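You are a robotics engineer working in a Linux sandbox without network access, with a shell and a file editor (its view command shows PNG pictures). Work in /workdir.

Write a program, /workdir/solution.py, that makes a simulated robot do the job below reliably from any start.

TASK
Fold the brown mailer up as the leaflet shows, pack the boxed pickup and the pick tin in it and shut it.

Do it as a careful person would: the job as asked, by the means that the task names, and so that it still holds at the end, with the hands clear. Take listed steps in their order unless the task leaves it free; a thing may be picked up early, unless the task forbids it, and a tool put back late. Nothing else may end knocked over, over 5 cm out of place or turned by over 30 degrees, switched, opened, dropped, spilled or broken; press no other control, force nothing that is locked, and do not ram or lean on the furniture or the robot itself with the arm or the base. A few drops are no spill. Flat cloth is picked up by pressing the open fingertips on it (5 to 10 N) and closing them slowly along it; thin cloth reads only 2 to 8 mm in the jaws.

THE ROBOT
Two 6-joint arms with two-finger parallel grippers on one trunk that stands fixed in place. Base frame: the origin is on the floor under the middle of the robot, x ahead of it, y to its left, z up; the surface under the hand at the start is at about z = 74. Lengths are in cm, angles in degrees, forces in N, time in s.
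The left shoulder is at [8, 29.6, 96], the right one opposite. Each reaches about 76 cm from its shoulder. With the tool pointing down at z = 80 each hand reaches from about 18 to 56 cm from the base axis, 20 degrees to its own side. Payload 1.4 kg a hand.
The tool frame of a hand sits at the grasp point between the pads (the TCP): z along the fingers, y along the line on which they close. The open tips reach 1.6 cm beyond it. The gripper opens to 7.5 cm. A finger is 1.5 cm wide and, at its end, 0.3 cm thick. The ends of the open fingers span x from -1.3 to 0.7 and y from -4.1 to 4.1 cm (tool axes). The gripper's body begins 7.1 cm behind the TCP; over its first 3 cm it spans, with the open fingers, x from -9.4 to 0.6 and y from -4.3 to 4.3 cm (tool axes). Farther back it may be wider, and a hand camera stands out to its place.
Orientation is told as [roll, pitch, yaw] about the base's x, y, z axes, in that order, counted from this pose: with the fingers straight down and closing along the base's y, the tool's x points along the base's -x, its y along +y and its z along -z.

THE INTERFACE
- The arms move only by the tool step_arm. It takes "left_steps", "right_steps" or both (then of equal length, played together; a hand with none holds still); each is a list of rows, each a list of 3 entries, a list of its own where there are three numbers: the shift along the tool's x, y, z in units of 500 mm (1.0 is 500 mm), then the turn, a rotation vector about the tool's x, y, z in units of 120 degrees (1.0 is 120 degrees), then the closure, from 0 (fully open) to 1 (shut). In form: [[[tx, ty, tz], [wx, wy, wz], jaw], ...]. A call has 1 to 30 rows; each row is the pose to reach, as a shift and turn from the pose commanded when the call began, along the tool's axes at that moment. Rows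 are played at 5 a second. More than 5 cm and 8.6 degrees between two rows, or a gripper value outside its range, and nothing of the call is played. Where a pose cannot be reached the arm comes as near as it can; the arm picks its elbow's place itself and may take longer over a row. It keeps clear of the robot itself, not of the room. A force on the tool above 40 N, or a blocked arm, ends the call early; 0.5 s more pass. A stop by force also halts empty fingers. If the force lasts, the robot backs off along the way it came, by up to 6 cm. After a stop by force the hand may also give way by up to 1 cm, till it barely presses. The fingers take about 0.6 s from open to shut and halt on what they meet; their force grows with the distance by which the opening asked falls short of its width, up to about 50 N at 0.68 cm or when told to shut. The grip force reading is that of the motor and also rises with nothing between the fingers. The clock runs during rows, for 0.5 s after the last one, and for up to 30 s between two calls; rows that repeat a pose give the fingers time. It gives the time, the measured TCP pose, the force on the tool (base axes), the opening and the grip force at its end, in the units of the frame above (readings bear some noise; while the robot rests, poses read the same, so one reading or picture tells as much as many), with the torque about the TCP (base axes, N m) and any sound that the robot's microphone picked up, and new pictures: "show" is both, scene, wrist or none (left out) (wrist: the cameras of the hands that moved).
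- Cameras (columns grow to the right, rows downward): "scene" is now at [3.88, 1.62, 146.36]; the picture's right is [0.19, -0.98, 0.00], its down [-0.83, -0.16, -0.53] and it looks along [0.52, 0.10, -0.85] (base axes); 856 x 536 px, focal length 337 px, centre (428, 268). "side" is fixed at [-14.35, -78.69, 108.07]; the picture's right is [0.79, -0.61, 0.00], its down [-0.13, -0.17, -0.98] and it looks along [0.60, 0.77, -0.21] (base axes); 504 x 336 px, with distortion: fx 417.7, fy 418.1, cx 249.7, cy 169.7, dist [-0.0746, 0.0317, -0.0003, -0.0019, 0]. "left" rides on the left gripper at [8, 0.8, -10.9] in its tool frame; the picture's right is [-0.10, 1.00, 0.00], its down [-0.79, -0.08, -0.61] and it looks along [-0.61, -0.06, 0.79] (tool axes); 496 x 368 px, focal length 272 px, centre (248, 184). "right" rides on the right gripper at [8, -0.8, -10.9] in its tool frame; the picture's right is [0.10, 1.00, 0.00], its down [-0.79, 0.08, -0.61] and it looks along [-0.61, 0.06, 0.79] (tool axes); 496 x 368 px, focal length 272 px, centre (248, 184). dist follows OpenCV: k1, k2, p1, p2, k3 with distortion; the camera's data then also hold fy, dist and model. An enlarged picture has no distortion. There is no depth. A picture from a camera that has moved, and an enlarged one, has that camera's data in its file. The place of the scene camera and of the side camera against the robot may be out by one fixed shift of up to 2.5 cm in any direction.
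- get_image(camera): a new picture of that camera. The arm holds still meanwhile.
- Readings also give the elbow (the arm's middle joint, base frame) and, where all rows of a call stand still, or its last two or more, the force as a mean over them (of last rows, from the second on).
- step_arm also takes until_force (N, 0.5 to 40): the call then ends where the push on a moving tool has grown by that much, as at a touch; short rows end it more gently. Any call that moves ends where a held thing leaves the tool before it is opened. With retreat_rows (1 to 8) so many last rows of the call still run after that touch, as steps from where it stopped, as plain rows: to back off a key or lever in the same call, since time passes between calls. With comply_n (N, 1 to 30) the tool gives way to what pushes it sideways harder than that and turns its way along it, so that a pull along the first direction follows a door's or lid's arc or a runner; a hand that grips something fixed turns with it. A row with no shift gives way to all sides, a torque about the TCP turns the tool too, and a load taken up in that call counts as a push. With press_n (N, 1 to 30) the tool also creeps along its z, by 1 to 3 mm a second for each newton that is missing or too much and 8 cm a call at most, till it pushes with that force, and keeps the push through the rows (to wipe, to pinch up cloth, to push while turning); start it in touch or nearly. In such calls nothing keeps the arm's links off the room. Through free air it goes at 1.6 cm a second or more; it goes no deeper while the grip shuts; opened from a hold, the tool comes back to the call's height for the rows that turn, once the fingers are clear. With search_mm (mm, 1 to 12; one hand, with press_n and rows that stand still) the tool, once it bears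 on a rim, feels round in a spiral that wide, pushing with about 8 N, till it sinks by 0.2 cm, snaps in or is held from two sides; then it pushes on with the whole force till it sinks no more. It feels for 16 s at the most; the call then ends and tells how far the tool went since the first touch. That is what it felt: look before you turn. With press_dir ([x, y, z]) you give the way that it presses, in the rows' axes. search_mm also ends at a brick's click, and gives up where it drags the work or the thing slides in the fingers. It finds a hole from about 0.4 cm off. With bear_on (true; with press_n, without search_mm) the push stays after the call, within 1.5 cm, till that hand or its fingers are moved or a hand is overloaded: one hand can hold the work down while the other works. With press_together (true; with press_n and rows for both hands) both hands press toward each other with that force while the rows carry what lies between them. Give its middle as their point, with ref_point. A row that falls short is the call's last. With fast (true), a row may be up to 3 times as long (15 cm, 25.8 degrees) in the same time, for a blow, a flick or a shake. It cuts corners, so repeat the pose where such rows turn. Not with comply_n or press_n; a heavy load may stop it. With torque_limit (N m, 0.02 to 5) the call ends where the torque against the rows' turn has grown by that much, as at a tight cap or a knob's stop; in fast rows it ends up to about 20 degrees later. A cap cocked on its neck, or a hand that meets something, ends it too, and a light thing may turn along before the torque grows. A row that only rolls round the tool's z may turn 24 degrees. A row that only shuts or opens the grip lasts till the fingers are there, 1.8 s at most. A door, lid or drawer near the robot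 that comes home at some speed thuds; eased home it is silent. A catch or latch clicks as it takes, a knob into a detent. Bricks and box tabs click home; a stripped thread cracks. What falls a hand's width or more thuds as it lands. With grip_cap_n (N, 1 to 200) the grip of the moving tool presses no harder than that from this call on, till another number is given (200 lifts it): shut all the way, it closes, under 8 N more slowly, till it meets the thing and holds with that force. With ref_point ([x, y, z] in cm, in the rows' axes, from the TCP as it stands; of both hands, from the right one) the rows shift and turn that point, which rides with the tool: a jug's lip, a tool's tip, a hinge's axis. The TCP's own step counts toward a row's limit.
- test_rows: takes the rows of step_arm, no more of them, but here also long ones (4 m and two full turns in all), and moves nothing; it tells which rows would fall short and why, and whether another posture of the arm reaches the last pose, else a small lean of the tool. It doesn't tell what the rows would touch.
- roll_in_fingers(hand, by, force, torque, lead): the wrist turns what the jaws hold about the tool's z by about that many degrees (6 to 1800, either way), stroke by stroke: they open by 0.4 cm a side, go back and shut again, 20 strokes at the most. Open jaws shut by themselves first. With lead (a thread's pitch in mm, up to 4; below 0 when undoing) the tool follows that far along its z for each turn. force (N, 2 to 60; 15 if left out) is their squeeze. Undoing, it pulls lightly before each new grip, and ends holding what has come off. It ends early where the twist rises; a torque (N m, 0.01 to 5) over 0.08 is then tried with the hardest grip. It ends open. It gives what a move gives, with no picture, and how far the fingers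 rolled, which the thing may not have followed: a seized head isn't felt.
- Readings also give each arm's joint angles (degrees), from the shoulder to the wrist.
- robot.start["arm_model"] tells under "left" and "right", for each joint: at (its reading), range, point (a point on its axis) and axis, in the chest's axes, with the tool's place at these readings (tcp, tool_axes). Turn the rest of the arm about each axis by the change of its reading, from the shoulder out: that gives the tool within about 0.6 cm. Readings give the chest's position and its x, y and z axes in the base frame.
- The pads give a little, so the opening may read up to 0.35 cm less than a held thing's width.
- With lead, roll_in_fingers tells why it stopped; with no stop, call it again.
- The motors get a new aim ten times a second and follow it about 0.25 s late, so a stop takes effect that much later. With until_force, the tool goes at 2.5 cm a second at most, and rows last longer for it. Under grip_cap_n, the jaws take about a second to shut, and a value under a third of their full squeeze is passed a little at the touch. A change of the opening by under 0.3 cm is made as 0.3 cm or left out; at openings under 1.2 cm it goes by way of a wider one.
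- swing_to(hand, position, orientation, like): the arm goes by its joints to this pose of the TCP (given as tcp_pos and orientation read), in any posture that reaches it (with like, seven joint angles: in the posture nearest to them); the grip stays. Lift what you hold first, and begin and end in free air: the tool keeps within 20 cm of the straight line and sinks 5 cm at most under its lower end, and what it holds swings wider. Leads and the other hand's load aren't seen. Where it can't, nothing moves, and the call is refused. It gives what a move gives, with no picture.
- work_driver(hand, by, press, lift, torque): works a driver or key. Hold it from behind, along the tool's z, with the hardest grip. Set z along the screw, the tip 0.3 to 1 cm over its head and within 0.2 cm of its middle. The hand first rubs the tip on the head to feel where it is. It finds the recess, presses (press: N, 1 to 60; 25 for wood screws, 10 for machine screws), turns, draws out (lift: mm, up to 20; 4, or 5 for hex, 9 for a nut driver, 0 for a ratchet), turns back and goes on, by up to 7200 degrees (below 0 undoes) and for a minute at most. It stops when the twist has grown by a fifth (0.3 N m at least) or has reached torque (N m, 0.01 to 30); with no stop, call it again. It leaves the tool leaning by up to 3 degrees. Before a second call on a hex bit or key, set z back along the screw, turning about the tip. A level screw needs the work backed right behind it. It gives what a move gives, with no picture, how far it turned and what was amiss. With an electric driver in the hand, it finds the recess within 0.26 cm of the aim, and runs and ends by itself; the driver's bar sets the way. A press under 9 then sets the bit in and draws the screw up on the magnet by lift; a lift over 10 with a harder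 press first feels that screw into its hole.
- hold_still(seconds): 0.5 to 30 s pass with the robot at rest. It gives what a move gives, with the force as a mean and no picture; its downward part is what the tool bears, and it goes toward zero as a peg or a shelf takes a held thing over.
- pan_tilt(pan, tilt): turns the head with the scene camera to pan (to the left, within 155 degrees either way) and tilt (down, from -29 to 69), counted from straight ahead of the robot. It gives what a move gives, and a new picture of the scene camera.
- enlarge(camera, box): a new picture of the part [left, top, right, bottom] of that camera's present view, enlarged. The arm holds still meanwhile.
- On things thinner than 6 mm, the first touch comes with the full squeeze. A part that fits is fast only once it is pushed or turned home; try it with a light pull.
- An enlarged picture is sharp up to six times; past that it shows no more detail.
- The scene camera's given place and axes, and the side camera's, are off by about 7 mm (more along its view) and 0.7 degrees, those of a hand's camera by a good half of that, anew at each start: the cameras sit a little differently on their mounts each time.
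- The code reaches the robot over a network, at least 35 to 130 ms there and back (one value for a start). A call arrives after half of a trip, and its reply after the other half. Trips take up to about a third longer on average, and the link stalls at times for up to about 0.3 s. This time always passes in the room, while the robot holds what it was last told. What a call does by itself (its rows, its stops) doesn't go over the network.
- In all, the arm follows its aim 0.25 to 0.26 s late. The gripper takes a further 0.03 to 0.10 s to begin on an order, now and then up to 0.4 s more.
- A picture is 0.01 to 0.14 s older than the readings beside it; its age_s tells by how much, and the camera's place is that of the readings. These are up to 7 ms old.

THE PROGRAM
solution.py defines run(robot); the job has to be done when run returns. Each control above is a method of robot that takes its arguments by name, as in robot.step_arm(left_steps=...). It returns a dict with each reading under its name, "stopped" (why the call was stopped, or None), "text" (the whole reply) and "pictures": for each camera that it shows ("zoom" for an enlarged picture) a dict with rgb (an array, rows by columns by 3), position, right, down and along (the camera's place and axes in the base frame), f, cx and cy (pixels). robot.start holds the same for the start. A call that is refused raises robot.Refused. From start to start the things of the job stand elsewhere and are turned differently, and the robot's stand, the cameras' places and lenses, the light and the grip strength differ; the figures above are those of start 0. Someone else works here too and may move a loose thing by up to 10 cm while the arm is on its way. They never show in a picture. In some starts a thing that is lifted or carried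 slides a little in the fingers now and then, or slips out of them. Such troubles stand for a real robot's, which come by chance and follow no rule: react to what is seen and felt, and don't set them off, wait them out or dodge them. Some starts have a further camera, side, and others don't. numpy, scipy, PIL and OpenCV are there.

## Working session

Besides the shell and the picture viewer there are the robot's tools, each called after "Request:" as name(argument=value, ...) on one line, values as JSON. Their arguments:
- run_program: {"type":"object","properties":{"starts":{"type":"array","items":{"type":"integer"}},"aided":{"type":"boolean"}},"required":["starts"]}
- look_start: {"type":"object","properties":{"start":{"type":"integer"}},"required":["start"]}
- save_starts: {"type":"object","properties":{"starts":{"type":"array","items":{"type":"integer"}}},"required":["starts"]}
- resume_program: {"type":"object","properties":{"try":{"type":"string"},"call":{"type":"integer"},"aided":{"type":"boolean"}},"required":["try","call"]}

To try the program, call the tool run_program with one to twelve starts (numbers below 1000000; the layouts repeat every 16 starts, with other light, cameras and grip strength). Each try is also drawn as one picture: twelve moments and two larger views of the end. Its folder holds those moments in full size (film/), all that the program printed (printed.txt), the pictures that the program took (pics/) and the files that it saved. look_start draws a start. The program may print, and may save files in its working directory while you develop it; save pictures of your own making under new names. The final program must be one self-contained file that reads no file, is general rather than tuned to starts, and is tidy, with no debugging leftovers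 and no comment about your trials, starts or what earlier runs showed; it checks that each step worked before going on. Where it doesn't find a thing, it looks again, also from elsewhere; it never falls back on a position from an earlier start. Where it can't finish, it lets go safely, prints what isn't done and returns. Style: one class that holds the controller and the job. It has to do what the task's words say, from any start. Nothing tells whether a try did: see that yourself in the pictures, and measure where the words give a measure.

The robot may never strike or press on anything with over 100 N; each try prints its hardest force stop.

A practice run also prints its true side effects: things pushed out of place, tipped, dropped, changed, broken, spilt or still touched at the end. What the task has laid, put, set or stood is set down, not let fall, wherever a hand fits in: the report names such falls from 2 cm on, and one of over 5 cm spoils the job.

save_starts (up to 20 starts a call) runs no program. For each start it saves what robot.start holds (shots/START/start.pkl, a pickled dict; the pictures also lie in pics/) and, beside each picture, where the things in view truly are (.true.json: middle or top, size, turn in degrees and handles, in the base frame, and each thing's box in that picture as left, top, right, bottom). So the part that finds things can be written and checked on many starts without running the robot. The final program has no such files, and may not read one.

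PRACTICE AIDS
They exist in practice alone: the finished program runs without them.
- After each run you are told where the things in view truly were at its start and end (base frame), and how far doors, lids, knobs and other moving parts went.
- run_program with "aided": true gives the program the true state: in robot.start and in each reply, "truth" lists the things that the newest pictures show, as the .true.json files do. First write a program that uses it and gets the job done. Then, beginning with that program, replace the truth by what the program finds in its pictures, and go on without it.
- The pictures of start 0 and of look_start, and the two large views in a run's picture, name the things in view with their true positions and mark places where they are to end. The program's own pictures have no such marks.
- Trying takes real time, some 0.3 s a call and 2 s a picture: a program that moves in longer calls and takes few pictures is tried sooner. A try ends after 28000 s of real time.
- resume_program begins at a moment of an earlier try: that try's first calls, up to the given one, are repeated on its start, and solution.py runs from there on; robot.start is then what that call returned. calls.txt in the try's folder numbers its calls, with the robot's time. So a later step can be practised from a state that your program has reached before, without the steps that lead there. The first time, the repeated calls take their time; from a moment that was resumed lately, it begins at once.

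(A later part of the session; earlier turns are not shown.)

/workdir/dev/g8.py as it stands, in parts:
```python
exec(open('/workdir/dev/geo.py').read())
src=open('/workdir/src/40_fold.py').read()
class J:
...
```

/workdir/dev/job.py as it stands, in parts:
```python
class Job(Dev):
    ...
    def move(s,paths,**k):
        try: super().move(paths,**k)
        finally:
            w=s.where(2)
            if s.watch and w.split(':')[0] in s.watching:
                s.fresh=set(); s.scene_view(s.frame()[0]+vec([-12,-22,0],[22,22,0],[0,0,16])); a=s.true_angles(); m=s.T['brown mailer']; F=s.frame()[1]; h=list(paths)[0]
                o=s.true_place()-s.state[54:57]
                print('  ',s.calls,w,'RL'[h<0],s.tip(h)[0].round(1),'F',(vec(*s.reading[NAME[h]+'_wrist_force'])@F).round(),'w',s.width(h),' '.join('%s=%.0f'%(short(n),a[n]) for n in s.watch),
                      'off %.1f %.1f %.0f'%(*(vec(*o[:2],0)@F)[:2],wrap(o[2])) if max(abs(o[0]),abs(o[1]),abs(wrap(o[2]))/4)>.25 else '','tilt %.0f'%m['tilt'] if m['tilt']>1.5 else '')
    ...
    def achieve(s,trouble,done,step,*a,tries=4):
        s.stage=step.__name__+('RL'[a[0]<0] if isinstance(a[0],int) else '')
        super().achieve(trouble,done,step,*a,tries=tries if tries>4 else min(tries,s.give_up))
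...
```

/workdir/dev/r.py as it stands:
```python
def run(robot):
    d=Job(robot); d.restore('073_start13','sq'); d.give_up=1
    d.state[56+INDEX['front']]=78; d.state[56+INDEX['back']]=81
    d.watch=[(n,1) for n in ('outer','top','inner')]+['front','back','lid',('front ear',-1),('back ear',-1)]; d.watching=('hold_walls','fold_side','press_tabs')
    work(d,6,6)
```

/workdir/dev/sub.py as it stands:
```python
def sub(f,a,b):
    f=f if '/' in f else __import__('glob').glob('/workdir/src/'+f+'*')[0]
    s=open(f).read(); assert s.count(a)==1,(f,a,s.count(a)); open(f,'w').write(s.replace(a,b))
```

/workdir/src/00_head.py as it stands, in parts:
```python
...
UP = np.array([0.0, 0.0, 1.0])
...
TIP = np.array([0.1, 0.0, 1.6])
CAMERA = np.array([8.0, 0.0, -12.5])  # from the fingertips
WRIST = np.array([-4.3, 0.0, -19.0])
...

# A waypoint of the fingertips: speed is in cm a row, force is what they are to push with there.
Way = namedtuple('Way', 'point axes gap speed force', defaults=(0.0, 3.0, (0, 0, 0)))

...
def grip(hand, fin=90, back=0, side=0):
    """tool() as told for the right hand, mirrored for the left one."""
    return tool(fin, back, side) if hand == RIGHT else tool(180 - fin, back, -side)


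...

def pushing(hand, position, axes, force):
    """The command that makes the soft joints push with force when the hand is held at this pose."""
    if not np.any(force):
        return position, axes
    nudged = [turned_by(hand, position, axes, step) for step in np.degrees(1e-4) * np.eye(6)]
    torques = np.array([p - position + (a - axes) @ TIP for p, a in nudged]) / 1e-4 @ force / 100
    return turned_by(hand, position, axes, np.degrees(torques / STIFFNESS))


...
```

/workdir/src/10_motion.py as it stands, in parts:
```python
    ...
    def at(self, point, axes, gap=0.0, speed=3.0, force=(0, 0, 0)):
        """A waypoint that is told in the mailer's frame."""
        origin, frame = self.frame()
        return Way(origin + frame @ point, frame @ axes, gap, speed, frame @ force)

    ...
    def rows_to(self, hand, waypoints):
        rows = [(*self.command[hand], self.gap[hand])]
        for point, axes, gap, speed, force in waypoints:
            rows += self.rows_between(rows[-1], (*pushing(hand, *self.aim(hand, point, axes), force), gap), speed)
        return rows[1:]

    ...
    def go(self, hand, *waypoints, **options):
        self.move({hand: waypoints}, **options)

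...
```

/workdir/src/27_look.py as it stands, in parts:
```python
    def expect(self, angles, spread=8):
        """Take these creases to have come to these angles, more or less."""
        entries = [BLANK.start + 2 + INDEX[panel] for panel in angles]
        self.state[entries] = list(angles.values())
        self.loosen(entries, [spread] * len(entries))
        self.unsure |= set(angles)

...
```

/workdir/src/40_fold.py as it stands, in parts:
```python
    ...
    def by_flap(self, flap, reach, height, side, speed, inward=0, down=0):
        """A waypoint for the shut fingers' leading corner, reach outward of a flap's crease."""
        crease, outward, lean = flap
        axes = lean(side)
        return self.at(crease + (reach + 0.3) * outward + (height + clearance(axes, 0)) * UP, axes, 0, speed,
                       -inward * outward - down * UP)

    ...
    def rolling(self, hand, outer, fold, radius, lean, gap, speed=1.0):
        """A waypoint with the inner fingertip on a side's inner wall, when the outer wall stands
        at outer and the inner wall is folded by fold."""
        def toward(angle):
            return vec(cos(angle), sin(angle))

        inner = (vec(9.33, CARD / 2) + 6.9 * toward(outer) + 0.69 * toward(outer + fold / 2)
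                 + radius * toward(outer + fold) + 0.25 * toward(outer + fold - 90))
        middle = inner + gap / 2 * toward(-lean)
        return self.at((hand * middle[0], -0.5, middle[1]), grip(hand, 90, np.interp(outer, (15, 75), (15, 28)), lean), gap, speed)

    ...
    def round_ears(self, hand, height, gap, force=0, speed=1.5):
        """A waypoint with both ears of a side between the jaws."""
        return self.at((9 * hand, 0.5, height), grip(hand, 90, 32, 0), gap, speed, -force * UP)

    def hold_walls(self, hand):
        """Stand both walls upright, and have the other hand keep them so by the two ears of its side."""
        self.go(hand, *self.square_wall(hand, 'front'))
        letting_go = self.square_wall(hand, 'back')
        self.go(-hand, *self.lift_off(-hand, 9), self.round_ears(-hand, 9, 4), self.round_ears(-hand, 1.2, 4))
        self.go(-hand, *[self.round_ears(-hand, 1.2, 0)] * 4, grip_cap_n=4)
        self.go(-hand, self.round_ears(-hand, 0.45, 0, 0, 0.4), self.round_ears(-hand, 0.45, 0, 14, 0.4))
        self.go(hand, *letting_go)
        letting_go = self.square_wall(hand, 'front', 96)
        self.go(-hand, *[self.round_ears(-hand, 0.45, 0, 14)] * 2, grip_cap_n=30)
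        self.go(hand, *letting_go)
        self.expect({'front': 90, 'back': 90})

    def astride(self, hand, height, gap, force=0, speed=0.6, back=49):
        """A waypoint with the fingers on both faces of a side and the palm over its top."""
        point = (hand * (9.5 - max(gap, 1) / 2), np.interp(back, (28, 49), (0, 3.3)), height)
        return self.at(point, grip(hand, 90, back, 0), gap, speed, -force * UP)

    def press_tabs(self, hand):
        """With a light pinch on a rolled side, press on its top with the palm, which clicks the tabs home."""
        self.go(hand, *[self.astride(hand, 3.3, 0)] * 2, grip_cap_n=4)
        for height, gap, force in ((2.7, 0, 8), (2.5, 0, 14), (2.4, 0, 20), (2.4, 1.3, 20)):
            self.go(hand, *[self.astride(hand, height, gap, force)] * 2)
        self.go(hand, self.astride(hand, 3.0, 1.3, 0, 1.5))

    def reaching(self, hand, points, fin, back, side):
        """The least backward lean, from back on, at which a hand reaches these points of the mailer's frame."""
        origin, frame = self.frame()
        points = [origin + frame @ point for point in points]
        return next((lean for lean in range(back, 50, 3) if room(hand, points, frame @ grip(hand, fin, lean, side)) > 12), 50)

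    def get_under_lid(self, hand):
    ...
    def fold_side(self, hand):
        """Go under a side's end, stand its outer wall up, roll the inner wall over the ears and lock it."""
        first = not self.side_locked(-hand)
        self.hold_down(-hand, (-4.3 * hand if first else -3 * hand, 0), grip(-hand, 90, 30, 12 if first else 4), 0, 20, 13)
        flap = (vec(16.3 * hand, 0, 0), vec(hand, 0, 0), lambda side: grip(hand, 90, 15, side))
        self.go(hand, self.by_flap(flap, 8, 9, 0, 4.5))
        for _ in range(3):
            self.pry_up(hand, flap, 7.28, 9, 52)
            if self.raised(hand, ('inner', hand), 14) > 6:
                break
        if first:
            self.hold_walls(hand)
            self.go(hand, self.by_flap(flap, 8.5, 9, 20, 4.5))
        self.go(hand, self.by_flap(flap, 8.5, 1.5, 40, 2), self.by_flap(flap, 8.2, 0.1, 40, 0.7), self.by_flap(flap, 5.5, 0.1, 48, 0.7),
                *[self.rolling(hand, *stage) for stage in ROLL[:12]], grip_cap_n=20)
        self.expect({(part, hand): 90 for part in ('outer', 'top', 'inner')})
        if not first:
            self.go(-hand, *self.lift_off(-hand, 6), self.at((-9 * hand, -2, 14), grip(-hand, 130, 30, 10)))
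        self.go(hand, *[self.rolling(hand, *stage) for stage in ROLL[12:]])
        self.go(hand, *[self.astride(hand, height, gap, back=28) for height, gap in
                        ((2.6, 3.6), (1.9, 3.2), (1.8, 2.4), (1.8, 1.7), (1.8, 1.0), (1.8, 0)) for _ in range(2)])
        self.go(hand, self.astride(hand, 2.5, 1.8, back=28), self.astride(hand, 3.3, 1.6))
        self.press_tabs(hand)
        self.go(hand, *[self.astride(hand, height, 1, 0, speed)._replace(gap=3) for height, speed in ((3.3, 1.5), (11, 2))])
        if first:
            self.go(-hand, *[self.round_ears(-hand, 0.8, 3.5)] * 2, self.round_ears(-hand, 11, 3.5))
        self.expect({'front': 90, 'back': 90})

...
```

View /tmp/a.png

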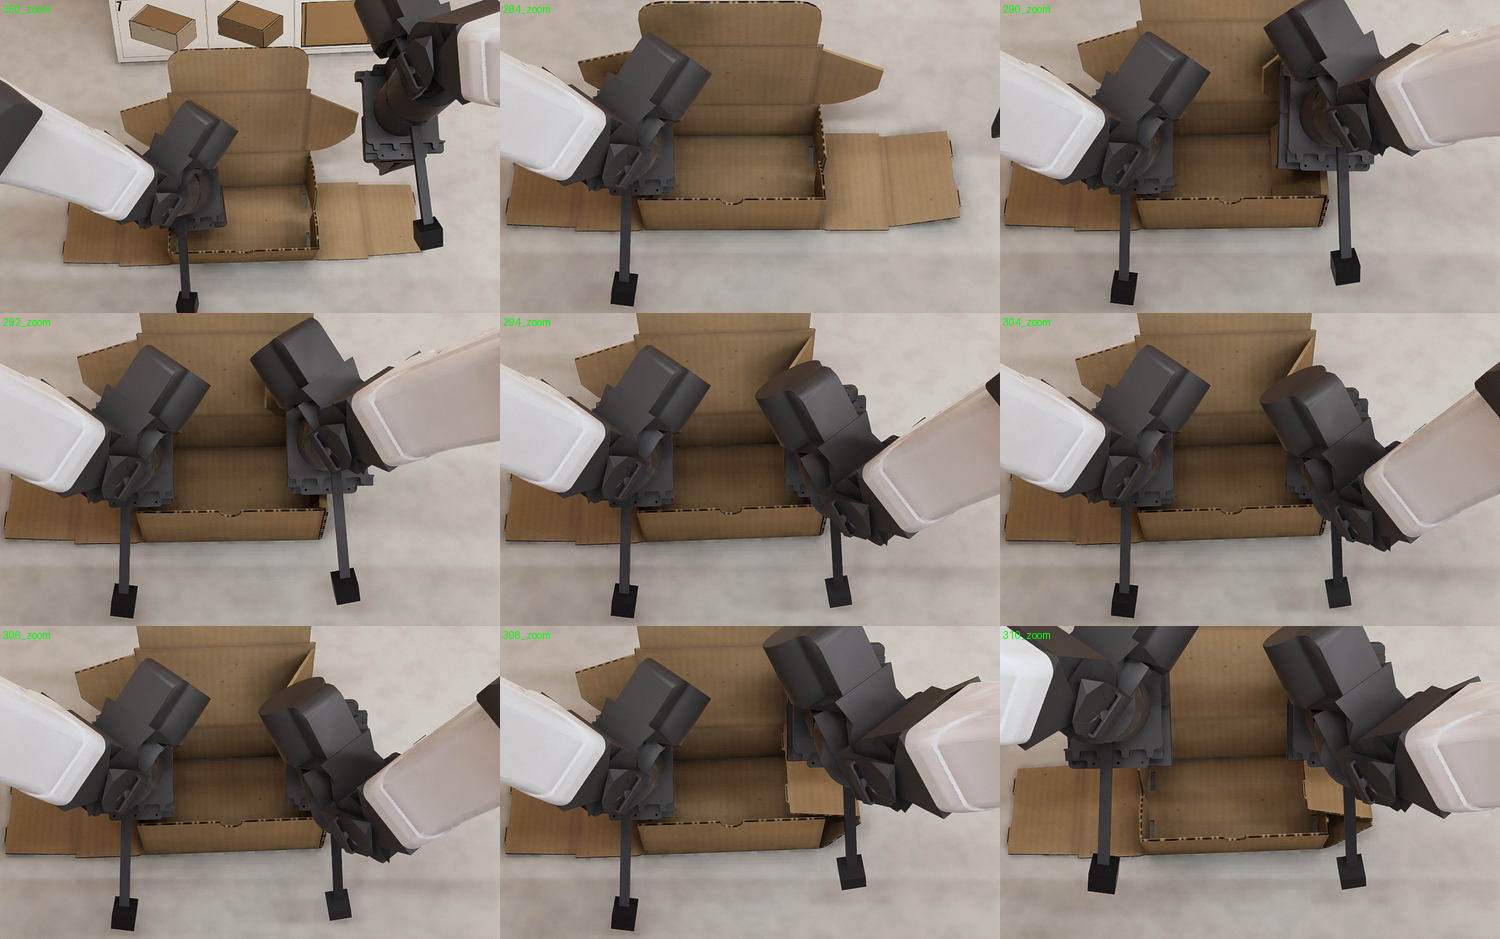

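```bash
cd /workdir; cat runs/053*/log.txt | cut -c1-170 | head -40; cat runs/056*/log.txt | cut -c1-170 | head -50; cat dev/e31.py
```

```text
pinch      t=381 [37.8, 0.4, 74.1] -86.0 0 front=80 back=81 lid=5 Rfe=90 Rbe?=89 Rw=13 Ro=90 Rt=64 Ri=112 Lfe=90 Lbe=86 Lw=-1
     right tip [9.03 2.96 3.3 ] lag [ 0.03 -0.05  0.  ] rot [-0.4 -0.1 -0.1] F [-1.1 -2.1  3.1] w 1.15
front      t=392 [38.0, 0.5, 74.2] -86.0 0 front=91 back=82 lid=5 Rfe=90 Rbe?=89 Rw=13 Ro=90 Rt=62 Ri=118 Lfe=90 Lbe=86 Lw=-1
     right tip [9.   2.99 3.31] lag [-0.   -0.01  0.01] rot [-0.1 -0.1 -0. ] F [ 1.  -1.2  0. ] w 0.9
back       t=401 [37.9, 0.5, 74.2] -86.0 0 front=91 back=90 lid=-3 tuck=-1 Rfe=90 Rbe?=89 Rw=8 Ro=90 Rt=62 Ri=118 Lfe=90 Lbe=86 Lw=-1
     right tip [8.98 3.03 3.31] lag [-0.02  0.03  0.01] rot [-0.1 -0.3  0.4] F [-0.  -0.5 -0.2] w 0.9
CKPT clamped call 211 t=404
cap4       t=406 [38.1, 0.5, 74.2] -86.0 0 front=91 back=90 lid=-3 tuck=-1 Rfe=90 Rbe?=89 Rw=9 Ro=90 Rt=61 Ri=118 Lfe=90 Lbe=86 Lw=-1
     right tip [9.02 3.07 3.31] lag [0.02 0.06 0.02] rot [-0.2 -0.1  0.1] F [ 0.5 -0.2  0.2] w 0.9
z2.7       t=408 [38.1, 0.5, 74.1] -87.0 0 front=91 back=90 lid=-3 tuck=-1 Rfe=90 Rbe?=89 Rw=9 Ro=90 Rt=63 Ri=117 Lfe=90 Lbe=86 Lw=-1
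     right tip [8.97 2.91 2.67] lag [-0.85  1.83  1.56] rot [ 4.9  1.9 -0.7] F [ 1.7 -1.8 11.6] w 0.9
z2.5       t=409 [38.0, 0.5, 74.2] -86.0 0 front=90 back=90 lid=-3 tuck=-1 Rfe=90 Rbe?=89 Rw=9 Ro=90 Rt=78 Ri=102 Lfe=90 Lbe=86 Lw=-1
     right tip [9.23 2.85 2.36] lag [-1.25  3.27  2.53] rot [ 8.3  3.2 -1.4] F [-0.9 -0.8 22.1] w 0.93
SOUND 218 ['heard: click, click']
z2.4       t=411 [38.0, 0.5, 74.2] -86.0 0 front=90 back=90 lid=-3 tuck=-1 Rfe=90 Rbe?=89 Rw=9 Ro=90 Rt=80 Ri=100 Lfe=90 Lbe=86 Lw=-1
     right tip [9.51 2.46 1.77] lag [-1.66  4.43  3.03] rot [11.1  3.7 -2. ] F [ 0.2 -3.4 24.9] w 0.93
gap1.3     t=412 [38.0, 0.5, 74.3] -86.0 1 front=90 back=90 lid=-3 tuck?=-1 Rfe=90 Rbe=90 Rw=9 Ro=90 Rt=91 Ri=89 Lfe=90 Lbe=86 Lw=-1 Lo=-1
     right tip [9.18 2.44 1.82] lag [-1.84  4.39  3.08] rot [10.7  4.2 -1.7] F [-0.2 -0.1 25.1] w 1.34
cap25      t=414 [37.9, 0.6, 74.2] -86.0 0 front=90 back=90 lid=-3 tuck?=-1 Rfe=90 Rbe=90 Rw=9 Ro=90 Rt=92 Ri=89 Lfe=90 Lbe=86 Lw=-1
     right tip [9.26 2.38 1.83] lag [-1.91  4.34  3.1 ] rot [10.7  4.3 -1.6] F [-0.5  3.  25.1] w 0.9
open       t=418 [37.9, 0.5, 74.1] -86.0 0 front=90 back=90 lid=-3 tuck?=-1 Rfe=90 Rbe=90 Rw=9 Ro=90 Rt=90 Ri=89 Lfe=90 Lbe=86 Lw=-1
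     right tip [7.96 3.05 3.3 ] lag [-0.04  0.05 -0.2 ] rot [-0.1 -0.1  0.2] F [ 0.4  0.4 -2.2] w 2.98
rolled     t=448 [37.8, 0.5, 74.1] -85.0 0 front=91 back=90 lid?=-2 tuck?=-1 Rfe?=90 Rbe=90 Rw?=9 Ro=90 Rt=89 Ri=90 Lfe=90 Lbe=89 Lw=-1 Lo=87 Lt=68 Li=44
     left tip [-8.09 -0.24  4.96] lag [0.54 0.27 0.46] rot [ 0.6 -1.8  0. ] F [-1.7 -2.1  2.3] w 6.62
free       t=451 [37.8, 0.4, 74.1] -85.0 0 front=91 back=90 lid?=-2 tuck?=-1 Rfe?=90 Rbe?=90 Rw=9 Ro=90 Rt=89 Ri=90 Lfe=90 Lbe=89 Lw=-1 Lo=86 Lt=69 Li=43
     left tip [-8.13 -0.25  4.96] lag [0.5  0.26 0.46] rot [ 0.4 -1.6  0.1] F [-1.7 -1.8  2.2] w 6.62
CKPT free call 235 t=451
curled     t=453 [37.8, 0.8, 74.1] -85.0 0 front=91 back=90 lid?=-2 tuck?=-1 Rfe?=90 Rbe?=90 Rw=9 Ro=90 Rt=89 Ri=90 Lfe=90 Lbe=89 Lw=-1 Lo=86 Lt=72 Li=60
     left tip [-7.7  -0.05  4.23] lag [0.68 0.46 0.38] rot [ 1.1 -1.9 -0.2] F [-1.4 -0.3  3.1] w 4.86
z2.6 g3.6  t=454 [37.9, 0.5, 74.1] -85.0 0 front=91 back=90 lid?=-2 tuck?=-1 Rfe?=90 Rbe?=90 Rw=9 Ro=90 Rt=89 Ri=90 Lfe=90 Lbe=90 Lw=-1 Lo=90 Lt=92 Li=59
     left tip [-7.65  0.11  2.73] lag [0.05 0.11 0.12] rot [ 0.3 -0.2 -0.2] F [-2.1 -2.3  1.7] w 3.46
z1.9 g3.2  t=456 [37.8, 0.3, 74.1] -85.0 0 front=91 back=90 lid?=-2 tuck?=-1 Rfe?=90 Rbe?=90 Rw=9 Ro=90 Rt=89 Ri=90 Lfe=90 Lbe=90 Lw=-1 Lo=89 Lt=98 Li=60
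     left tip [-7.76  0.19  2.09] lag [0.15 0.19 0.19] rot [ 0.5 -0.3  0.1] F [-0.8  0.6  3.8] w 3.07
z1.8 g2.4  t=458 [37.8, 0.3, 74.1] -85.0 0 front=91 back=90 lid?=-2 tuck?=-1 Rfe?=90 Rbe?=90 Rw=9 Ro=90 Rt=89 Ri=90 Lfe=90 Lbe=90 Lw=-1 Lo=90 Lt=92 Li=71
     left tip [-8.08  0.26  1.88] lag [0.22 0.27 0.08] rot [ 0.4 -0.4  0.4] F [-0.1  0.2  0.9] w 2.5
z1.8 g1.7  t=459 [37.8, 0.2, 74.2] -86.0 0 front=91 back=90 lid?=-2 tuck?=-1 Rfe?=90 Rbe?=90 Rw=9 Ro=90 Rt=89 Ri=90 Lfe=90 Lbe=90 Lw=-1 Lo=89 Lt=83 Li=84
     left tip [-8.17  0.2   1.89] lag [0.49 0.21 0.07] rot [ 0.5 -1.4  0.4] F [-1.6 -0.4  1.7] w 2.11
z1.8 g1.0  t=460 [37.9, 0.1, 74.1] -86.0 0 front=91 back=90 lid?=-2 tuck?=-1 Rfe?=90 Rbe?=90 Rw=9 Ro=90 Rt=89 Ri=90 Lfe=90 Lbe=90 Lw=-1 Lo=90 Lt=73 Li=100
     left tip [-8.44  0.3   1.96] lag [0.57 0.31 0.15] rot [ 0.5 -1.6  0.6] F [1.8 1.5 0.1] w 1.54
0
pinch      t=461 [37.9, 0.1, 74.2] -85.0 1 front=91 back=90 lid?=-2 tuck?=-1 Rfe?=90 Rbe?=90 Rw=9 Ro=90 Rt=89 Ri=90 Lfe=90 Lbe=90 Lw=-1 Lo=90 Lt=71 Li=109
     left tip [-8.6   0.2   1.92] lag [0.41 0.21 0.11] rot [ 0.6 -1.   0.1] F [0.7 0.8 0.9] w 0.9
0
SOUND 253 ['heard: click, click']
True
pressed    t=469 [38.1, 0.3, 74.2] -85.0 1 front=91 back=90 lid?=-2 tuck?=-1 Rfe?=90 Rbe?=90 Rw=9 Ro=90 Rt=89 Ri=90 Lfe=90 Lbe=90 Lw=-1 Lo=90 Lt=80 Li=100
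     left tip [-8.97  3.74  3.14] lag [0.03 0.44 0.13] rot [ 0.9 -0.3  0.2] F [2.2 0.1 0.2] w 0.9
    fit ['0.88', '0.89', '0.84']
side2      t=474 [37.8, 0.2, 74.1] -85.0 0 front?=91 back?=90 lid?=-2 tuck=-1 Rfe?=90 Rbe=90 Rw=9 Ro=90 Rt=89 Ri=90 Lfe=90 Lbe=90 Lw=-1 Lo=90 Lt=80 Li=99
CKPT side2 call 260 t=474
def run(robot):
    d=Dev(robot); d.restore('054','side1'); h=LEFT; hand=h
    d.hold_down(-h,(-3*h,0),grip(-h,90,30,4),0,20,13); d.fit_place()
    flap=(vec(16.3*h,0,0),vec(h,0,0),lambda sd:grip(h,90,15,sd))
    d.go(h,d.by_flap(flap,8,9,0,4.5)); d.pry_up(h,flap,7.28,9,52)
    d.clicks=0
    under = [d.by_flap(flap, 8.5, 1.5, 40, 2), d.by_flap(flap, 8.2, 0.1, 40, 0.7), d.by_flap(flap, 5.5, 0.1, 48, 0.7)]
    d.go(h,*under,*[d.rolling(h,*s) for s in ROLL[:12]],grip_cap_n=20); d.peek('rolled',(h,))
    d.go(-h,*d.lift_off(-h,6),d.at((-9*h,-2,14),grip(-h,130,30,10))); d.peek('free',(h,)); d.ckpt('free')
    d.go(h,*[d.rolling(h,*s) for s in ROLL[12:]]); d.peek('curled',(h,))
    for z,g in ((2.6,3.6),(1.9,3.2),(1.8,2.4),(1.8,1.7),(1.8,1.0)):
        d.go(h,*[d.astride(h,z,g,back=28)]*2,grip_cap_n=20); d.peek('z%.1f g%.1f'%(z,g),(h,))
    print(d.clicks)
    d.go(h,*[d.astride(h,1.8,0,back=28)]*2,grip_cap_n=20); d.peek('pinch',(h,)); print(d.clicks)
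    if d.clicks<2:
        d.go(h,d.astride(h,2.5,1.8,back=28),d.astride(h,3.3,1.6)); print(d.press_tabs(h)); d.peek('pressed',(h,))
    d.go(h,d.astride(h,3.3,3,back=28),d.astride(h,11,3,0,2,28)); d.park(); d.sync('side2'); d.ckpt('side2')
```

```bash
cd /workdir; cat > /tmp/p.py <<'E'
exec(open('/workdir/dev/sub.py').read())
sub('00',"CAMERA = np","PALM = np.array([0.7, 0.0, -6.0])  # the edge between the fingers\nCAMERA = np")
sub('00',"""# A waypoint of the fingertips: speed is in cm a row, force is what they are to push with there.
Way = namedtuple('Way', 'point axes gap speed force', defaults=(0.0, 3.0, (0, 0, 0)))""","""# A waypoint of the fingertips: speed is in cm a row, force is what the hand is to push with there, by that part.
Way = namedtuple('Way', 'point axes gap speed force part', defaults=(0.0, 3.0, (0, 0, 0), TIP))""")
sub('00',"def pushing(hand, position, axes, force):","def pushing(hand, position, axes, force, part):")
sub('00',"(a - axes) @ TIP for p","(a - axes) @ part for p")
sub('10',"for point, axes, gap, speed, force in waypoints:","for point, axes, gap, speed, force, part in waypoints:")
sub('10',"axes), force), gap)","axes), force, part), gap)")
sub('40',"self.at((hand * middle[0], -0.5, middle[1]), grip(hand, 90, np.interp(outer, (15, 75), (15, 28)), lean), gap, speed)","self.at((hand * middle[0], -1.6, middle[1]), grip(hand, 90, np.interp(outer, (15, 60), (15, 31)), lean), gap, speed)")
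s=open('/workdir/src/40_fold.py').read()
a=s.index("    def astride"); b=s.index("    def reaching")
s=s[:a]+'''    def astride(self, hand, height, gap, force=0, speed=0.6, back=49):
        """A waypoint with the fingers on both faces of a side and the palm over its top."""
        point = (hand * (9.5 - max(gap, 1) / 2), np.interp(back, (30, 49), (-0.8, 3)), height)
        return self.at(point, grip(hand, 90, back, 0), gap, speed, -force * UP)._replace(part=PALM)

    def press_tabs(self, hand):
        """With a light pinch on a rolled side, press on its top with the palm until the tabs click home."""
        self.go(hand, *[self.astride(hand, 3.3, 0)] * 2, grip_cap_n=4)
        before = self.clicks
        for force in (8, 16, 22, 27, 31):
            if self.clicks == before:
                self.go(hand, *[self.astride(hand, 2.6, 0, force)] * 3)
        if self.clicks > before:
            self.go(hand, *[self.astride(hand, 2.6, 1.3, 22)] * 2)
        self.go(hand, self.astride(hand, 3.2, self.gap[hand], 0, 1.5))
        return self.clicks > before

'''+s[b:]
s=s.replace("back=28","back=30").replace("0.45, 0, 14)] * 2, grip_cap_n=30","0.45, 0, 14)] * 2, grip_cap_n=12")
s=s.replace("""        self.press_tabs(hand)
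""","""        if first:
            self.go(-hand, *[self.round_ears(-hand, 0.45, 0, 14)] * 2, grip_cap_n=3)
        self.press_tabs(hand)
""")
s=s.replace("""        self.go(hand, *[self.astride(hand, height, 1, 0, speed)._replace(gap=3) for height, speed in ((3.3, 1.5), (11, 2))])
""","""        self.go(hand, self.astride(hand, 3.3, 1, 0, 1.5)._replace(gap=3), self.astride(hand, 11, 1, 0, 2, 40)._replace(gap=3))
""")
open('/workdir/src/40_fold.py','w').write(s)
E
python3 /tmp/p.py; sed -i "s/,('front ear',-1),('back ear',-1)\]/,('wing',1)]/; s/'hold_walls',//" dev/r.py; sed -i "s/'%s=%.0f'%(short(n),a\[n\]) for n in s.watch/('%s=%.1f' if n in('front','back') else '%s=%.0f')%(short(n),a[n]) for n in s.watch/" dev/job.py; dev/mk r; cat dev/fake.py | head -40
```

```text
import glob,sys
exec(''.join(open(f).read() for f in sorted(glob.glob('/workdir/src/[0-8]*.py'))))
g=open('/workdir/dev/geo.py').read(); exec(g[g.index('from scipy'):])
class Fake(MailerJob):
    def __init__(s,place):
        s.state=np.zeros(BLANK.stop); s.doubt=np.eye(BLANK.stop); s.state[54:57]=place; s.gap={1:7.5,-1:7.5}; s.carrying=False; s.rows=[]
        s.command={h:(vec(32,-30*h,92),tool(0)) for h in NAME}; s.park(); s.rows=[]
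    def read_pose(s,h): return s.free.get(h,s.command[h]) if hasattr(s,'free') else s.command[h]
    def width(s,h): return ITEM[h].width if s.gap[h]==0 else s.gap[h]
    def wait(s,t): pass
    def glance(s): pass
    def locate(s,h): s.stand_back(); return vec(42,s.state[55]-44*h,-20*h)
    def wrist_view(s,h): pass
    def find_item(s,h,v): return vec(42,s.state[55]-44*h,-20*h)
    def move(s,paths,**o):
        rows={h:s.rows_to(h,[w._replace(force=(0,0,0)) for w in ws]) for h,ws in paths.items()}
        for i in range(max(map(len,rows.values()))):
            for h,r in rows.items(): p,a,g=r[min(i,len(r)-1)]; s.command[h]=p,a; s.gap[h]=g
            s.rows.append((s.state[BLANK].copy(),{h:(*s.command[h],s.gap[h]) for h in NAME},list(rows),sys._getframe(1).f_lineno if sys._getframe(1).f_code.co_name not in('go','move_away') else sys._getframe(2).f_lineno,sys._getframe(1).f_code.co_name if sys._getframe(1).f_code.co_name not in('go','move_away') else sys._getframe(2).f_code.co_name))
    def report(s,tag,lim=.8,panels=False):
        worst={}
        for b,hs,moving,line,fn in s.rows:
            o,F=vec(b[0],b[1],TABLE),turn([0,0,b[2]]); H={h:((p+a@TIP-o)@F,F.T@a,g) for h,(p,a,g) in hs.items()}
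            for c,w in check(b[:3],{n:b[2+INDEX[n]] for n in list(PANELS)[1:] if panels},H,(),lim):
                k=w.split('[')[0]
                if not panels and not any(t in k for t in('ik','deck','table','hands')): continue
                if panels=='park' and fn not in('park','stand_back','hold_down') and not any(t in k for t in('ik','deck','table','hands')): continue
                if c<worst.get((fn,k),(9,))[0]: worst[fn,k]=c,w
            for h,v in H.items():
                p,r,*_=world(h,b[:3],*v); s.pts.append(np.c_[(p-o)@F,r])
        print(' ',tag,'; '.join('%s %s=%.1f'%(f,w,c) for (f,k),(c,w) in worst.items())); s.rows=[]
if __name__=='__main__':
    for near,far,y,lead in eval(sys.argv[1]):
        print(near,far,y,lead); d=Fake((near,y,-90)); d.pts=[]; d.lead=lead; d.far=vec(far,y,-90); P={}
        d.stand_back(); d.park(); d.report('stand')
        for t,done,step,*a in d.stages():
            if step==d.slide_blank: P['near']=np.vstack(d.pts); d.pts=[]
            step(*a)
            if step==d.slide_blank: d.state[54]=far
            d.park(); d.report(step.__name__+str(a[0]),panels='park' if len(sys.argv)>2 else False)
```

Request:
resume_program(try="073_start13", call=206, aided=true)

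```text
start 13: the program ran to its end; ended at 494 s after 60 calls; force stops 0; side effects: none; picture: runs/080_start13/film.png
truly, at the start (base frame, cm): brown mailer middle [35.2, -3.3, 74.1], turned -79.0 degrees; boxed pickup middle [46.8, 24.4, 75.3], turned -12.0 degrees; brown mailer inside top [35.6, -3.2, 74.3], turned -79.0 degrees; pick tin middle [36.5, -35.6, 74.8], turned 139.0 degrees; brown mailer left outer wall middle [32.9, 9.3, 74.1], turned to -0.0 degrees (shut 90.0, open 0.0); brown mailer left wall top middle [32.2, 13.0, 74.1], turned to 0.0 degrees (shut 90.0, open 0.0); brown mailer left front ear middle [24.3, 6.4, 74.1], turned to -0.0 degrees (shut 90.0, open 0.0); brown mailer left inner wall middle [31.5, 16.6, 74.1], turned to 0.0 degrees (shut 90.0, open 0.0); brown mailer left back ear middle [41.9, 9.6, 74.1], turned to 0.0 degrees (shut 90.0, open 0.0); brown mailer front wall middle [26.3, -5.0, 74.1], turned to 0.0 degrees (shut 90.0, open 0.0); brown mailer back wall middle [44.2, -1.6, 74.1], turned to -0.0 degrees (shut 90.0, open 0.0); brown mailer right wall top middle [38.3, -19.6, 74.1], turned to 0.0 degrees (shut 90.0, open 0.0); brown mailer right inner wall middle [38.9, -23.3, 74.1], turned to 0.0 degrees (shut 90.0, open 0.0); brown mailer right front ear middle [28.5, -16.3, 74.1], turned to -0.0 degrees (shut 90.0, open 0.0); brown mailer right outer wall middle [37.6, -15.9, 74.1], turned to -0.0 degrees (shut 90.0, open 0.0); brown mailer left lid wing middle [51.0, 10.6, 74.1], turned to 0.0 degrees (shut 90.0, open 0.0)
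truly, at the end (base frame, cm): brown mailer middle [38.9, 0.1, 74.1], turned -88.0 degrees; boxed pickup middle [41.4, 42.5, 75.3], turned 20.0 degrees; brown mailer inside top [39.3, 0.2, 74.3], turned -88.0 degrees; pick tin middle [41.5, -40.0, 74.8], turned 129.0 degrees; brown mailer left inner wall middle [38.2, 20.4, 74.2], turned to 0.2 degrees (shut 90.0, open 0.0); brown mailer left lid wing middle [44.8, 11.1, 86.5], turned to -0.3 degrees (shut 90.0, open 0.0); brown mailer left wall top middle [38.3, 16.7, 74.2], turned to 0.5 degrees (shut 90.0, open 0.0); brown mailer right wall top middle [39.3, -8.9, 81.2], turned to 69.5 degrees (shut 90.0, open 0.0); brown mailer right lid wing middle [43.0, -7.8, 86.8], turned to 91.4 degrees (shut 90.0, open 0.0); brown mailer left outer wall middle [38.4, 12.9, 74.2], turned to 0.1 degrees (shut 90.0, open 0.0); brown mailer right front ear middle [36.1, -9.0, 77.5], turned to 89.5 degrees (shut 90.0, open 0.0); brown mailer right outer wall middle [39.3, -9.2, 77.6], turned to 89.7 degrees (shut 90.0, open 0.0); brown mailer left front ear middle [35.5, 9.0, 77.5], turned to 89.1 degrees (shut 90.0, open 0.0); brown mailer right inner wall middle [39.2, -8.4, 77.9], turned to 106.9 degrees (shut 90.0, open 0.0); brown mailer left back ear middle [41.7, 9.5, 77.5], turned to 84.8 degrees (shut 90.0, open 0.0); brown mailer right back ear middle [42.4, -8.7, 77.5], turned to 89.5 degrees (shut 90.0, open 0.0)
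truly, parts that move: brown mailer left outer wall turns from 90 (shut) to 0 (open) degrees: -0 at the start, -0 to 3.6 on the way, 0.1 at the end; brown mailer left wall top turns from 90 (shut) to 0 (open) degrees: 0 at the start, 0 to 0.5 on the way, 0.5 at the end; brown mailer left front ear turns from 90 (shut) to 0 (open) degrees: -0 at the start, -0 to 90.6 on the way, 89.1 at the end; brown mailer left inner wall turns from 90 (shut) to 0 (open) degrees: 0 at the start, 0 to 0.2 on the way, 0.2 at the end; brown mailer left back ear turns from 90 (shut) to 0 (open) degrees: 0 at the start, 0 to 89.3 on the way, 84.8 at the end; brown mailer front wall turns from 90 (shut) to 0 (open) degrees: 0 at the start, 0 to 92.2 on the way, 90.4 at the end; brown mailer back wall turns from 90 (shut) to 0 (open) degrees: -0 at the start, -0 to 92.4 on the way, 90.1 at the end; brown mailer right wall top turns from 90 (shut) to 0 (open) degrees: 0 at the start, -4.6 to 91.5 on the way, 69.5 at the end
```

```bash
cd /workdir; dev/l
```

```text
== runs/080_start13
   210 fold_side:1138 R [24.6 -0.1  9.3] F [-0. -0.  2.] w 0.0 Ro=0 Rt=0 Ri=-0 front=78.2 back=80.0 lid=3 Rw=13  
  pried Ri 16/14
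   233 fold_side:1145 R [25.3  0.2  9.4] F [0. 1. 0.] w 0.0 Ro=0 Rt=2 Ri=14 front=92.0 back=92.3 lid=2 Rw=9  
   236 fold_side:1146 R [ 8. -1.  5.] F [ 2. -2.  3.] w 6.5 Ro=88 Rt=85 Ri=24 front=91.1 back=90.7 lid=2 Rw=111  
   238 fold_side:1151 R [ 7.4 -0.7  4.5] F [-1. -2.  3.] w 4.54 Ro=88 Rt=92 Ri=36 front=91.1 back=90.7 lid=2 Rw=141  
   240 fold_side:1152 R [ 8.4 -0.4  2.1] F [-0. -1. 12.] w 1.95 Ro=89 Rt=82 Ri=87 front=91.1 back=90.7 lid=2 Rw=140  
   242 fold_side:1154 R [8.8 2.8 3.2] F [ 0. -1.  1.] w 1.7 Ro=90 Rt=70 Ri=105 front=91.0 back=90.6 lid=2 Rw=131 off -0.2 0.4 0 
   244 fold_side:1156 L [-9.2  0.4  0.4] F [ 0. -2. 17.] w 0.29 Ro=90 Rt=70 Ri=105 front=91.1 back=90.7 lid=2 Rw=131 off -0.2 0.4 0 
   246 press_tabs:1049 R [8.8 3.  3.2] F [-2.  2.  2.] w 1.22 Ro=90 Rt=70 Ri=106 front=91.1 back=90.7 lid=2 Rw=127 off -0.2 0.4 0 
   248 press_tabs:1053 R [8.9 3.1 2.6] F [-1. -2.  8.] w 1.22 Ro=90 Rt=70 Ri=106 front=91.1 back=90.7 lid=2 Rw=128 off -0.2 0.4 0 
   250 press_tabs:1053 R [8.9 3.  2.4] F [ 0. -1. 13.] w 1.22 Ro=90 Rt=70 Ri=106 front=91.1 back=90.7 lid=2 Rw=128 off -0.2 0.4 0 
   252 press_tabs:1053 R [9.  2.7 2.2] F [ 1. -1. 23.] w 1.22 Ro=90 Rt=70 Ri=106 front=91.1 back=90.7 lid=2 Rw=127 off -0.2 0.4 0 
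   254 press_tabs:1053 R [9.1 2.6 1.9] F [ 2. -2. 25.] w 1.22 Ro=90 Rt=70 Ri=106 front=91.1 back=90.7 lid=2 Rw=127 off -0.2 0.4 0 
   256 press_tabs:1053 R [9.3 2.5 1.8] F [-1.  0. 24.] w 1.22 Ro=90 Rt=70 Ri=106 front=91.1 back=90.7 lid=2 Rw=127 off -0.2 0.4 0 
   258 press_tabs:1056 R [8.8 3.  3. ] F [-3.  1.  0.] w 1.18 Ro=90 Rt=69 Ri=107 front=91.1 back=90.6 lid=2 Rw=126 off -0.1 0.3 -1 
   260 fold_side:1158 R [ 9.2  1.2 10.9] F [-2.  1. -2.] w 2.98 Ro=90 Rt=69 Ri=107 front=91.0 back=90.6 lid=-7 Rw=110 off -0.1 0.3 0 
   262 fold_side:1160 L [-9.2  0.5 10.8] F [ 1.  0. -2.] w 3.52 Ro=90 Rt=70 Ri=107 front=90.4 back=90.1 lid=-6 Rw=111 off 0.1 0.4 0 
fold_sideR 266 (38.9 0.1 -88)    front=89 back=89 lid=-4 Rw=13/91! Ro=91 Rt=95/70! Ri=75/107! Lfe=93/89!
END 266 [[41.5, -40.0, 74.8], [41.4, 42.5, 75.3]]
```

```bash
cd /workdir; cat > /tmp/p.py <<'E'
exec(open('/workdir/dev/sub.py').read())
sub('40',"""            self.hold_walls(hand)
            self.go(hand, self.by_flap(flap, 8.5, 9, 20, 4.5))
""","""            self.hold_walls(hand)
        self.push_wing_back(hand)
        self.go(hand, self.by_flap(flap, 8.5, 9, 20, 4.5))
""")
sub('40',"    def astride",'''    def push_wing_back(self, hand):
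        """Lean a wing and the lid backward, or the rolling side would catch them."""
        self.go(hand, *[self.at((12.3 * hand, y, 12.5), grip(hand, 90, 55, 0), 0, speed)
                        for y, speed in ((0, 4.5), (3.5, 3), (7, 0.8), (7, 1), (7, 1), (0, 3))])
        self.expect({'lid': -6, ('wing', hand): 0})

    def astride''')
E
python3 /tmp/p.py; sed -i "s/'fold_side',/'fold_side','push_wing_back',/" dev/r.py; sed -i "s/work(d,6,6)/work(d,6,7)/; s/d.watch=\[(n,1) for n in ('outer','top','inner')\]+\['front','back','lid',('wing',1)\]/d.watch=['outer','top','inner','front','back','lid','wing']/" dev/r.py; python3 - <<'E'
exec(open('/workdir/dev/sub.py').read())
sub('/workdir/dev/job.py',"for n in s.watch)","for n in [n if n in a else (n,s.side) for n in s.watch])")
sub('/workdir/dev/job.py',"        s.stage=step.__name__","        s.side=a[0]; s.stage=step.__name__")
E
dev/mk r; cat dev/r.py
```

```text
def run(robot):
    d=Job(robot); d.restore('073_start13','sq'); d.give_up=1
    d.state[56+INDEX['front']]=78; d.state[56+INDEX['back']]=81
    d.watch=['outer','top','inner','front','back','lid','wing']; d.watching=('fold_side','push_wing_back','press_tabs')
    work(d,6,7)
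```

Request:
resume_program(try="073_start13", call=206, aided=true)

```text
start 13: the program ran to its end; ended at 568 s after 104 calls; force stops 0; side effects: none; picture: runs/081_start13/film.png
truly, at the start (base frame, cm): brown mailer middle [35.2, -3.3, 74.1], turned -79.0 degrees; boxed pickup middle [46.8, 24.4, 75.3], turned -12.0 degrees; brown mailer inside top [35.6, -3.2, 74.3], turned -79.0 degrees; pick tin middle [36.5, -35.6, 74.8], turned 139.0 degrees; brown mailer left outer wall middle [32.9, 9.3, 74.1], turned to -0.0 degrees (shut 90.0, open 0.0); brown mailer left wall top middle [32.2, 13.0, 74.1], turned to 0.0 degrees (shut 90.0, open 0.0); brown mailer left front ear middle [24.3, 6.4, 74.1], turned to -0.0 degrees (shut 90.0, open 0.0); brown mailer left inner wall middle [31.5, 16.6, 74.1], turned to 0.0 degrees (shut 90.0, open 0.0); brown mailer left back ear middle [41.9, 9.6, 74.1], turned to 0.0 degrees (shut 90.0, open 0.0); brown mailer front wall middle [26.3, -5.0, 74.1], turned to 0.0 degrees (shut 90.0, open 0.0); brown mailer back wall middle [44.2, -1.6, 74.1], turned to -0.0 degrees (shut 90.0, open 0.0); brown mailer right wall top middle [38.3, -19.6, 74.1], turned to 0.0 degrees (shut 90.0, open 0.0); brown mailer right inner wall middle [38.9, -23.3, 74.1], turned to 0.0 degrees (shut 90.0, open 0.0); brown mailer right front ear middle [28.5, -16.3, 74.1], turned to -0.0 degrees (shut 90.0, open 0.0); brown mailer right outer wall middle [37.6, -15.9, 74.1], turned to -0.0 degrees (shut 90.0, open 0.0); brown mailer left lid wing middle [51.0, 10.6, 74.1], turned to 0.0 degrees (shut 90.0, open 0.0)
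truly, at the end (base frame, cm): brown mailer middle [39.6, 1.0, 74.1], turned -84.0 degrees; boxed pickup middle [41.4, 42.5, 75.3], turned 20.0 degrees; brown mailer inside top [40.0, 1.0, 74.3], turned -84.0 degrees; pick tin middle [41.5, -40.0, 74.8], turned 129.0 degrees; brown mailer left lid wing middle [44.1, 12.3, 86.5], turned to -1.2 degrees (shut 90.0, open 0.0); brown mailer right lid wing middle [46.4, -9.1, 86.5], turned to -1.9 degrees (shut 90.0, open 0.0); brown mailer left wall top middle [38.6, 10.0, 81.0], turned to 91.8 degrees (shut 90.0, open 0.0); brown mailer right wall top middle [40.5, -8.0, 81.1], turned to 80.3 degrees (shut 90.0, open 0.0); brown mailer left outer wall middle [38.6, 10.3, 77.6], turned to 89.6 degrees (shut 90.0, open 0.0); brown mailer right front ear middle [37.4, -8.3, 77.5], turned to 89.5 degrees (shut 90.0, open 0.0); brown mailer left front ear middle [35.5, 9.6, 77.5], turned to 89.5 degrees (shut 90.0, open 0.0); brown mailer left inner wall middle [38.7, 9.6, 77.6], turned to 87.6 degrees (shut 90.0, open 0.0); brown mailer left back ear middle [41.8, 10.3, 77.5], turned to 89.5 degrees (shut 90.0, open 0.0); brown mailer right outer wall middle [40.6, -8.3, 77.6], turned to 89.7 degrees (shut 90.0, open 0.0); brown mailer right inner wall middle [40.5, -7.6, 77.8], turned to 99.0 degrees (shut 90.0, open 0.0); brown mailer right back ear middle [43.7, -7.6, 77.5], turned to 89.5 degrees (shut 90.0, open 0.0)
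truly, parts that move: brown mailer left outer wall turns from 90 (shut) to 0 (open) degrees: -0 at the start, -0 to 89.9 on the way, 89.6 at the end; brown mailer left wall top turns from 90 (shut) to 0 (open) degrees: 0 at the start, 0 to 91.8 on the way, 91.8 at the end; brown mailer left front ear turns from 90 (shut) to 0 (open) degrees: -0 at the start, -0 to 90.6 on the way, 89.5 at the end; brown mailer left inner wall turns from 90 (shut) to 0 (open) degrees: 0 at the start, 0 to 101.2 on the way, 87.6 at the end; brown mailer left back ear turns from 90 (shut) to 0 (open) degrees: 0 at the start, 0 to 90.5 on the way, 89.5 at the end; brown mailer front wall turns from 90 (shut) to 0 (open) degrees: 0 at the start, 0 to 92.1 on the way, 89.3 at the end; brown mailer back wall turns from 90 (shut) to 0 (open) degrees: -0 at the start, -0 to 92.4 on the way, 89.2 at the end; brown mailer right wall top turns from 90 (shut) to 0 (open) degrees: 0 at the start, -0.3 to 86.8 on the way, 80.3 at the end
```

```bash
cd /workdir; dev/l
```

```text
== runs/081_start13
   210 fold_side:1144 R [24.6 -0.1  9.3] F [-0. -0.  2.] w 0.0 Ro=0 Rt=0 Ri=-0 front=78.2 back=80.0 lid=3 Rw=13  
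  pried Ri 14/13
   233 push_wing_back:1044 R [12.3  0.2 12.7] F [-1.  2. -2.] w 0.0 Ro=0 Rt=-0 Ri=13 front=90.8 back=92.1 lid=2 Rw=-2 off -0.0 0.5 0 
   235 fold_side:1152 R [25.1 -0.   9.2] F [-2. -2. -0.] w 0.0 Ro=0 Rt=-0 Ri=13 front=90.8 back=92.1 lid=2 Rw=-2 off -0.0 0.5 0 
   238 fold_side:1153 R [ 8.1 -1.2  4.9] F [ 2. -4.  3.] w 6.5 Ro=88 Rt=74 Ri=40 front=90.7 back=91.0 lid=2 Rw=-2  
   240 fold_side:1158 R [ 7.7 -1.   4.3] F [ 1. -2.  3.] w 4.74 Ro=88 Rt=86 Ri=46 front=90.7 back=91.0 lid=2 Rw=-2  
   242 fold_side:1159 R [ 8.5 -0.4  2.1] F [-1.  0.  5.] w 1.95 Ro=90 Rt=80 Ri=88 front=90.8 back=91.0 lid=2 Rw=-2 off -0.1 0.3 -1 
   244 fold_side:1161 R [8.7 2.9 3.2] F [ 0. -1.  2.] w 1.73 Ro=90 Rt=71 Ri=104 front=90.6 back=90.9 lid=2 Rw=-2 off -0.3 1.3 5 
   246 fold_side:1163 L [-9.1  0.5  0.3] F [-0. -0. 16.] w 0.32 Ro=90 Rt=71 Ri=104 front=90.7 back=91.0 lid=2 Rw=-2 off -0.3 1.3 5 
   248 press_tabs:1055 R [8.7 3.  3.3] F [-1.  1.  0.] w 1.22 Ro=90 Rt=70 Ri=107 front=90.7 back=91.0 lid=2 Rw=-2 off -0.3 1.3 5 
   250 press_tabs:1059 R [8.9 2.7 2.4] F [ 2. -2. 10.] w 0.99 Ro=90 Rt=77 Ri=103 front=90.6 back=91.0 lid=2 Rw=-2 off -0.3 1.3 5 
   252 press_tabs:1059 R [8.9 2.6 2.3] F [ 2. -2. 22.] w 0.99 Ro=90 Rt=77 Ri=103 front=90.5 back=90.9 lid=2 Rw=-2 off -0.3 1.3 5 
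   254 press_tabs:1059 R [9.  2.5 2. ] F [ 1. -3. 22.] w 1.02 Ro=90 Rt=77 Ri=103 front=90.3 back=90.9 lid=2 Rw=-2 off -0.3 1.3 5 
   256 press_tabs:1059 R [9.2 2.3 1.8] F [ 1. -0. 25.] w 1.02 Ro=90 Rt=77 Ri=103 front=90.2 back=90.9 lid=2 Rw=-2 off -0.3 1.3 5 
  heard 257 press_tabs:1059  click, click
   258 press_tabs:1059 R [9.2 2.4 1.6] F [-1.  1. 22.] w 1.09 Ro=90 Rt=80 Ri=100 front=89.6 back=91.0 lid=2 Rw=-2 off -0.3 1.3 5 
   260 press_tabs:1061 R [9.  2.5 1.8] F [-0. -1. 16.] w 1.66 Ro=90 Rt=80 Ri=99 front=89.6 back=91.0 lid=2 Rw=-2 off -0.3 1.3 5 
   262 press_tabs:1062 R [8.8 2.8 2.9] F [ 1. -0. -2.] w 1.41 Ro=90 Rt=80 Ri=99 front=89.5 back=91.0 lid=2 Rw=-2 off -0.2 1.2 4 
   264 fold_side:1165 R [ 9.2  1.4 10.8] F [ 2. -0. -2.] w 3.01 Ro=90 Rt=80 Ri=99 front=89.5 back=91.0 lid=2 Rw=-2 off -0.2 1.2 4 
   266 fold_side:1167 L [-9.1  0.5 10.8] F [ 0. -0. -2.] w 3.52 Ro=90 Rt=80 Ri=99 front=89.5 back=91.0 lid=2 Rw=-2 off -0.6 1.2 4 
fold_sideR 271 (39.7 0.6 -84)    front=89 back=92 Rw=-2 Ro=90 Rt=94/80! Ri=87/99! Lfe=93/89!
   275 fold_side:1144 L [-24.6  -0.2   9.2] F [-1.  2.  0.] w 0.0 Lo=-0 Lt=0 Li=0 front=89.5 back=90.9 lid=2 Lw=-0  
  pried Li 16/14
   282 push_wing_back:1044 L [-12.2   0.3  12.5] F [ 2.  2. -1.] w 0.0 Lo=0 Lt=1 Li=14 front=89.5 back=87.7 lid=1 Lw=-1  
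   284 fold_side:1152 L [-25.2   0.1   9.3] F [ 1. -4.  1.] w 0.0 Lo=0 Lt=1 Li=14 front=89.5 back=87.7 lid=1 Lw=-1  
   287 fold_side:1153 L [-7.9 -1.1  5.1] F [-1. -2.  3.] w 6.5 Lo=89 Lt=66 Li=43 front=89.5 back=87.8 lid=1 Lw=-1  
   289 fold_side:1157 R [ 8.9 -1.9 13.9] F [ 0.  1. -3.] w 0.0 Lo=89 Lt=68 Li=43 front=89.5 back=87.8 lid=1 Lw=-1  
   291 fold_side:1158 L [-7.8 -1.1  4.2] F [2. 3. 1.] w 4.45 Lo=88 Lt=90 Li=44 front=89.5 back=87.9 lid=1 Lw=-1 off -0.5 -0.2 -0 
   293 fold_side:1159 L [-8.3 -0.5  2.1] F [-1. -1.  5.] w 1.92 Lo=89 Lt=81 Li=88 front=89.5 back=88.0 lid=1 Lw=-1  
   295 fold_side:1161 L [-8.7  3.   3.4] F [ 1. -0.  2.] w 1.7 Lo=90 Lt=78 Li=101 front=88.8 back=87.6 lid=1 Lw=-1  
   297 press_tabs:1055 L [-9.   3.   3.3] F [2. 1. 0.] w 0.9 Lo=90 Lt=79 Li=101 front=88.8 back=87.6 lid=1 Lw=-1  
  heard 298 press_tabs:1059  click, click
   299 press_tabs:1059 L [-9.1  3.2  2.7] F [-2. -2.  9.] w 0.93 Lo=90 Lt=80 Li=100 front=89.2 back=89.1 lid=1 Lw=-1  
   301 press_tabs:1061 L [-9.1  2.7  2.1] F [-0.  1. 16.] w 1.34 Lo=90 Lt=92 Li=88 front=89.2 back=89.2 lid=1 Lw=-1  tilt 2
   303 press_tabs:1062 L [-9.1  2.9  3. ] F [-1. -0. -1.] w 1.34 Lo=90 Lt=92 Li=88 front=89.3 back=89.2 lid=1 Lw=-1 off -0.6 -0.2 -0 
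   305 fold_side:1165 L [-9.1  1.4 11.1] F [-0. -1. -2.] w 2.94 Lo=90 Lt=92 Li=88 front=89.3 back=89.2 lid=2 Lw=-1 off -0.6 -0.2 -0 
fold_sideL 310 (39.6 1.0 -84)    lid=1 Rt=93/80! Ri=88/99! Lfe=93/90! Lo=89 Lt=95/92! Li=84
END 310 [[41.5, -40.0, 74.8], [41.4, 42.5, 75.3]]
```

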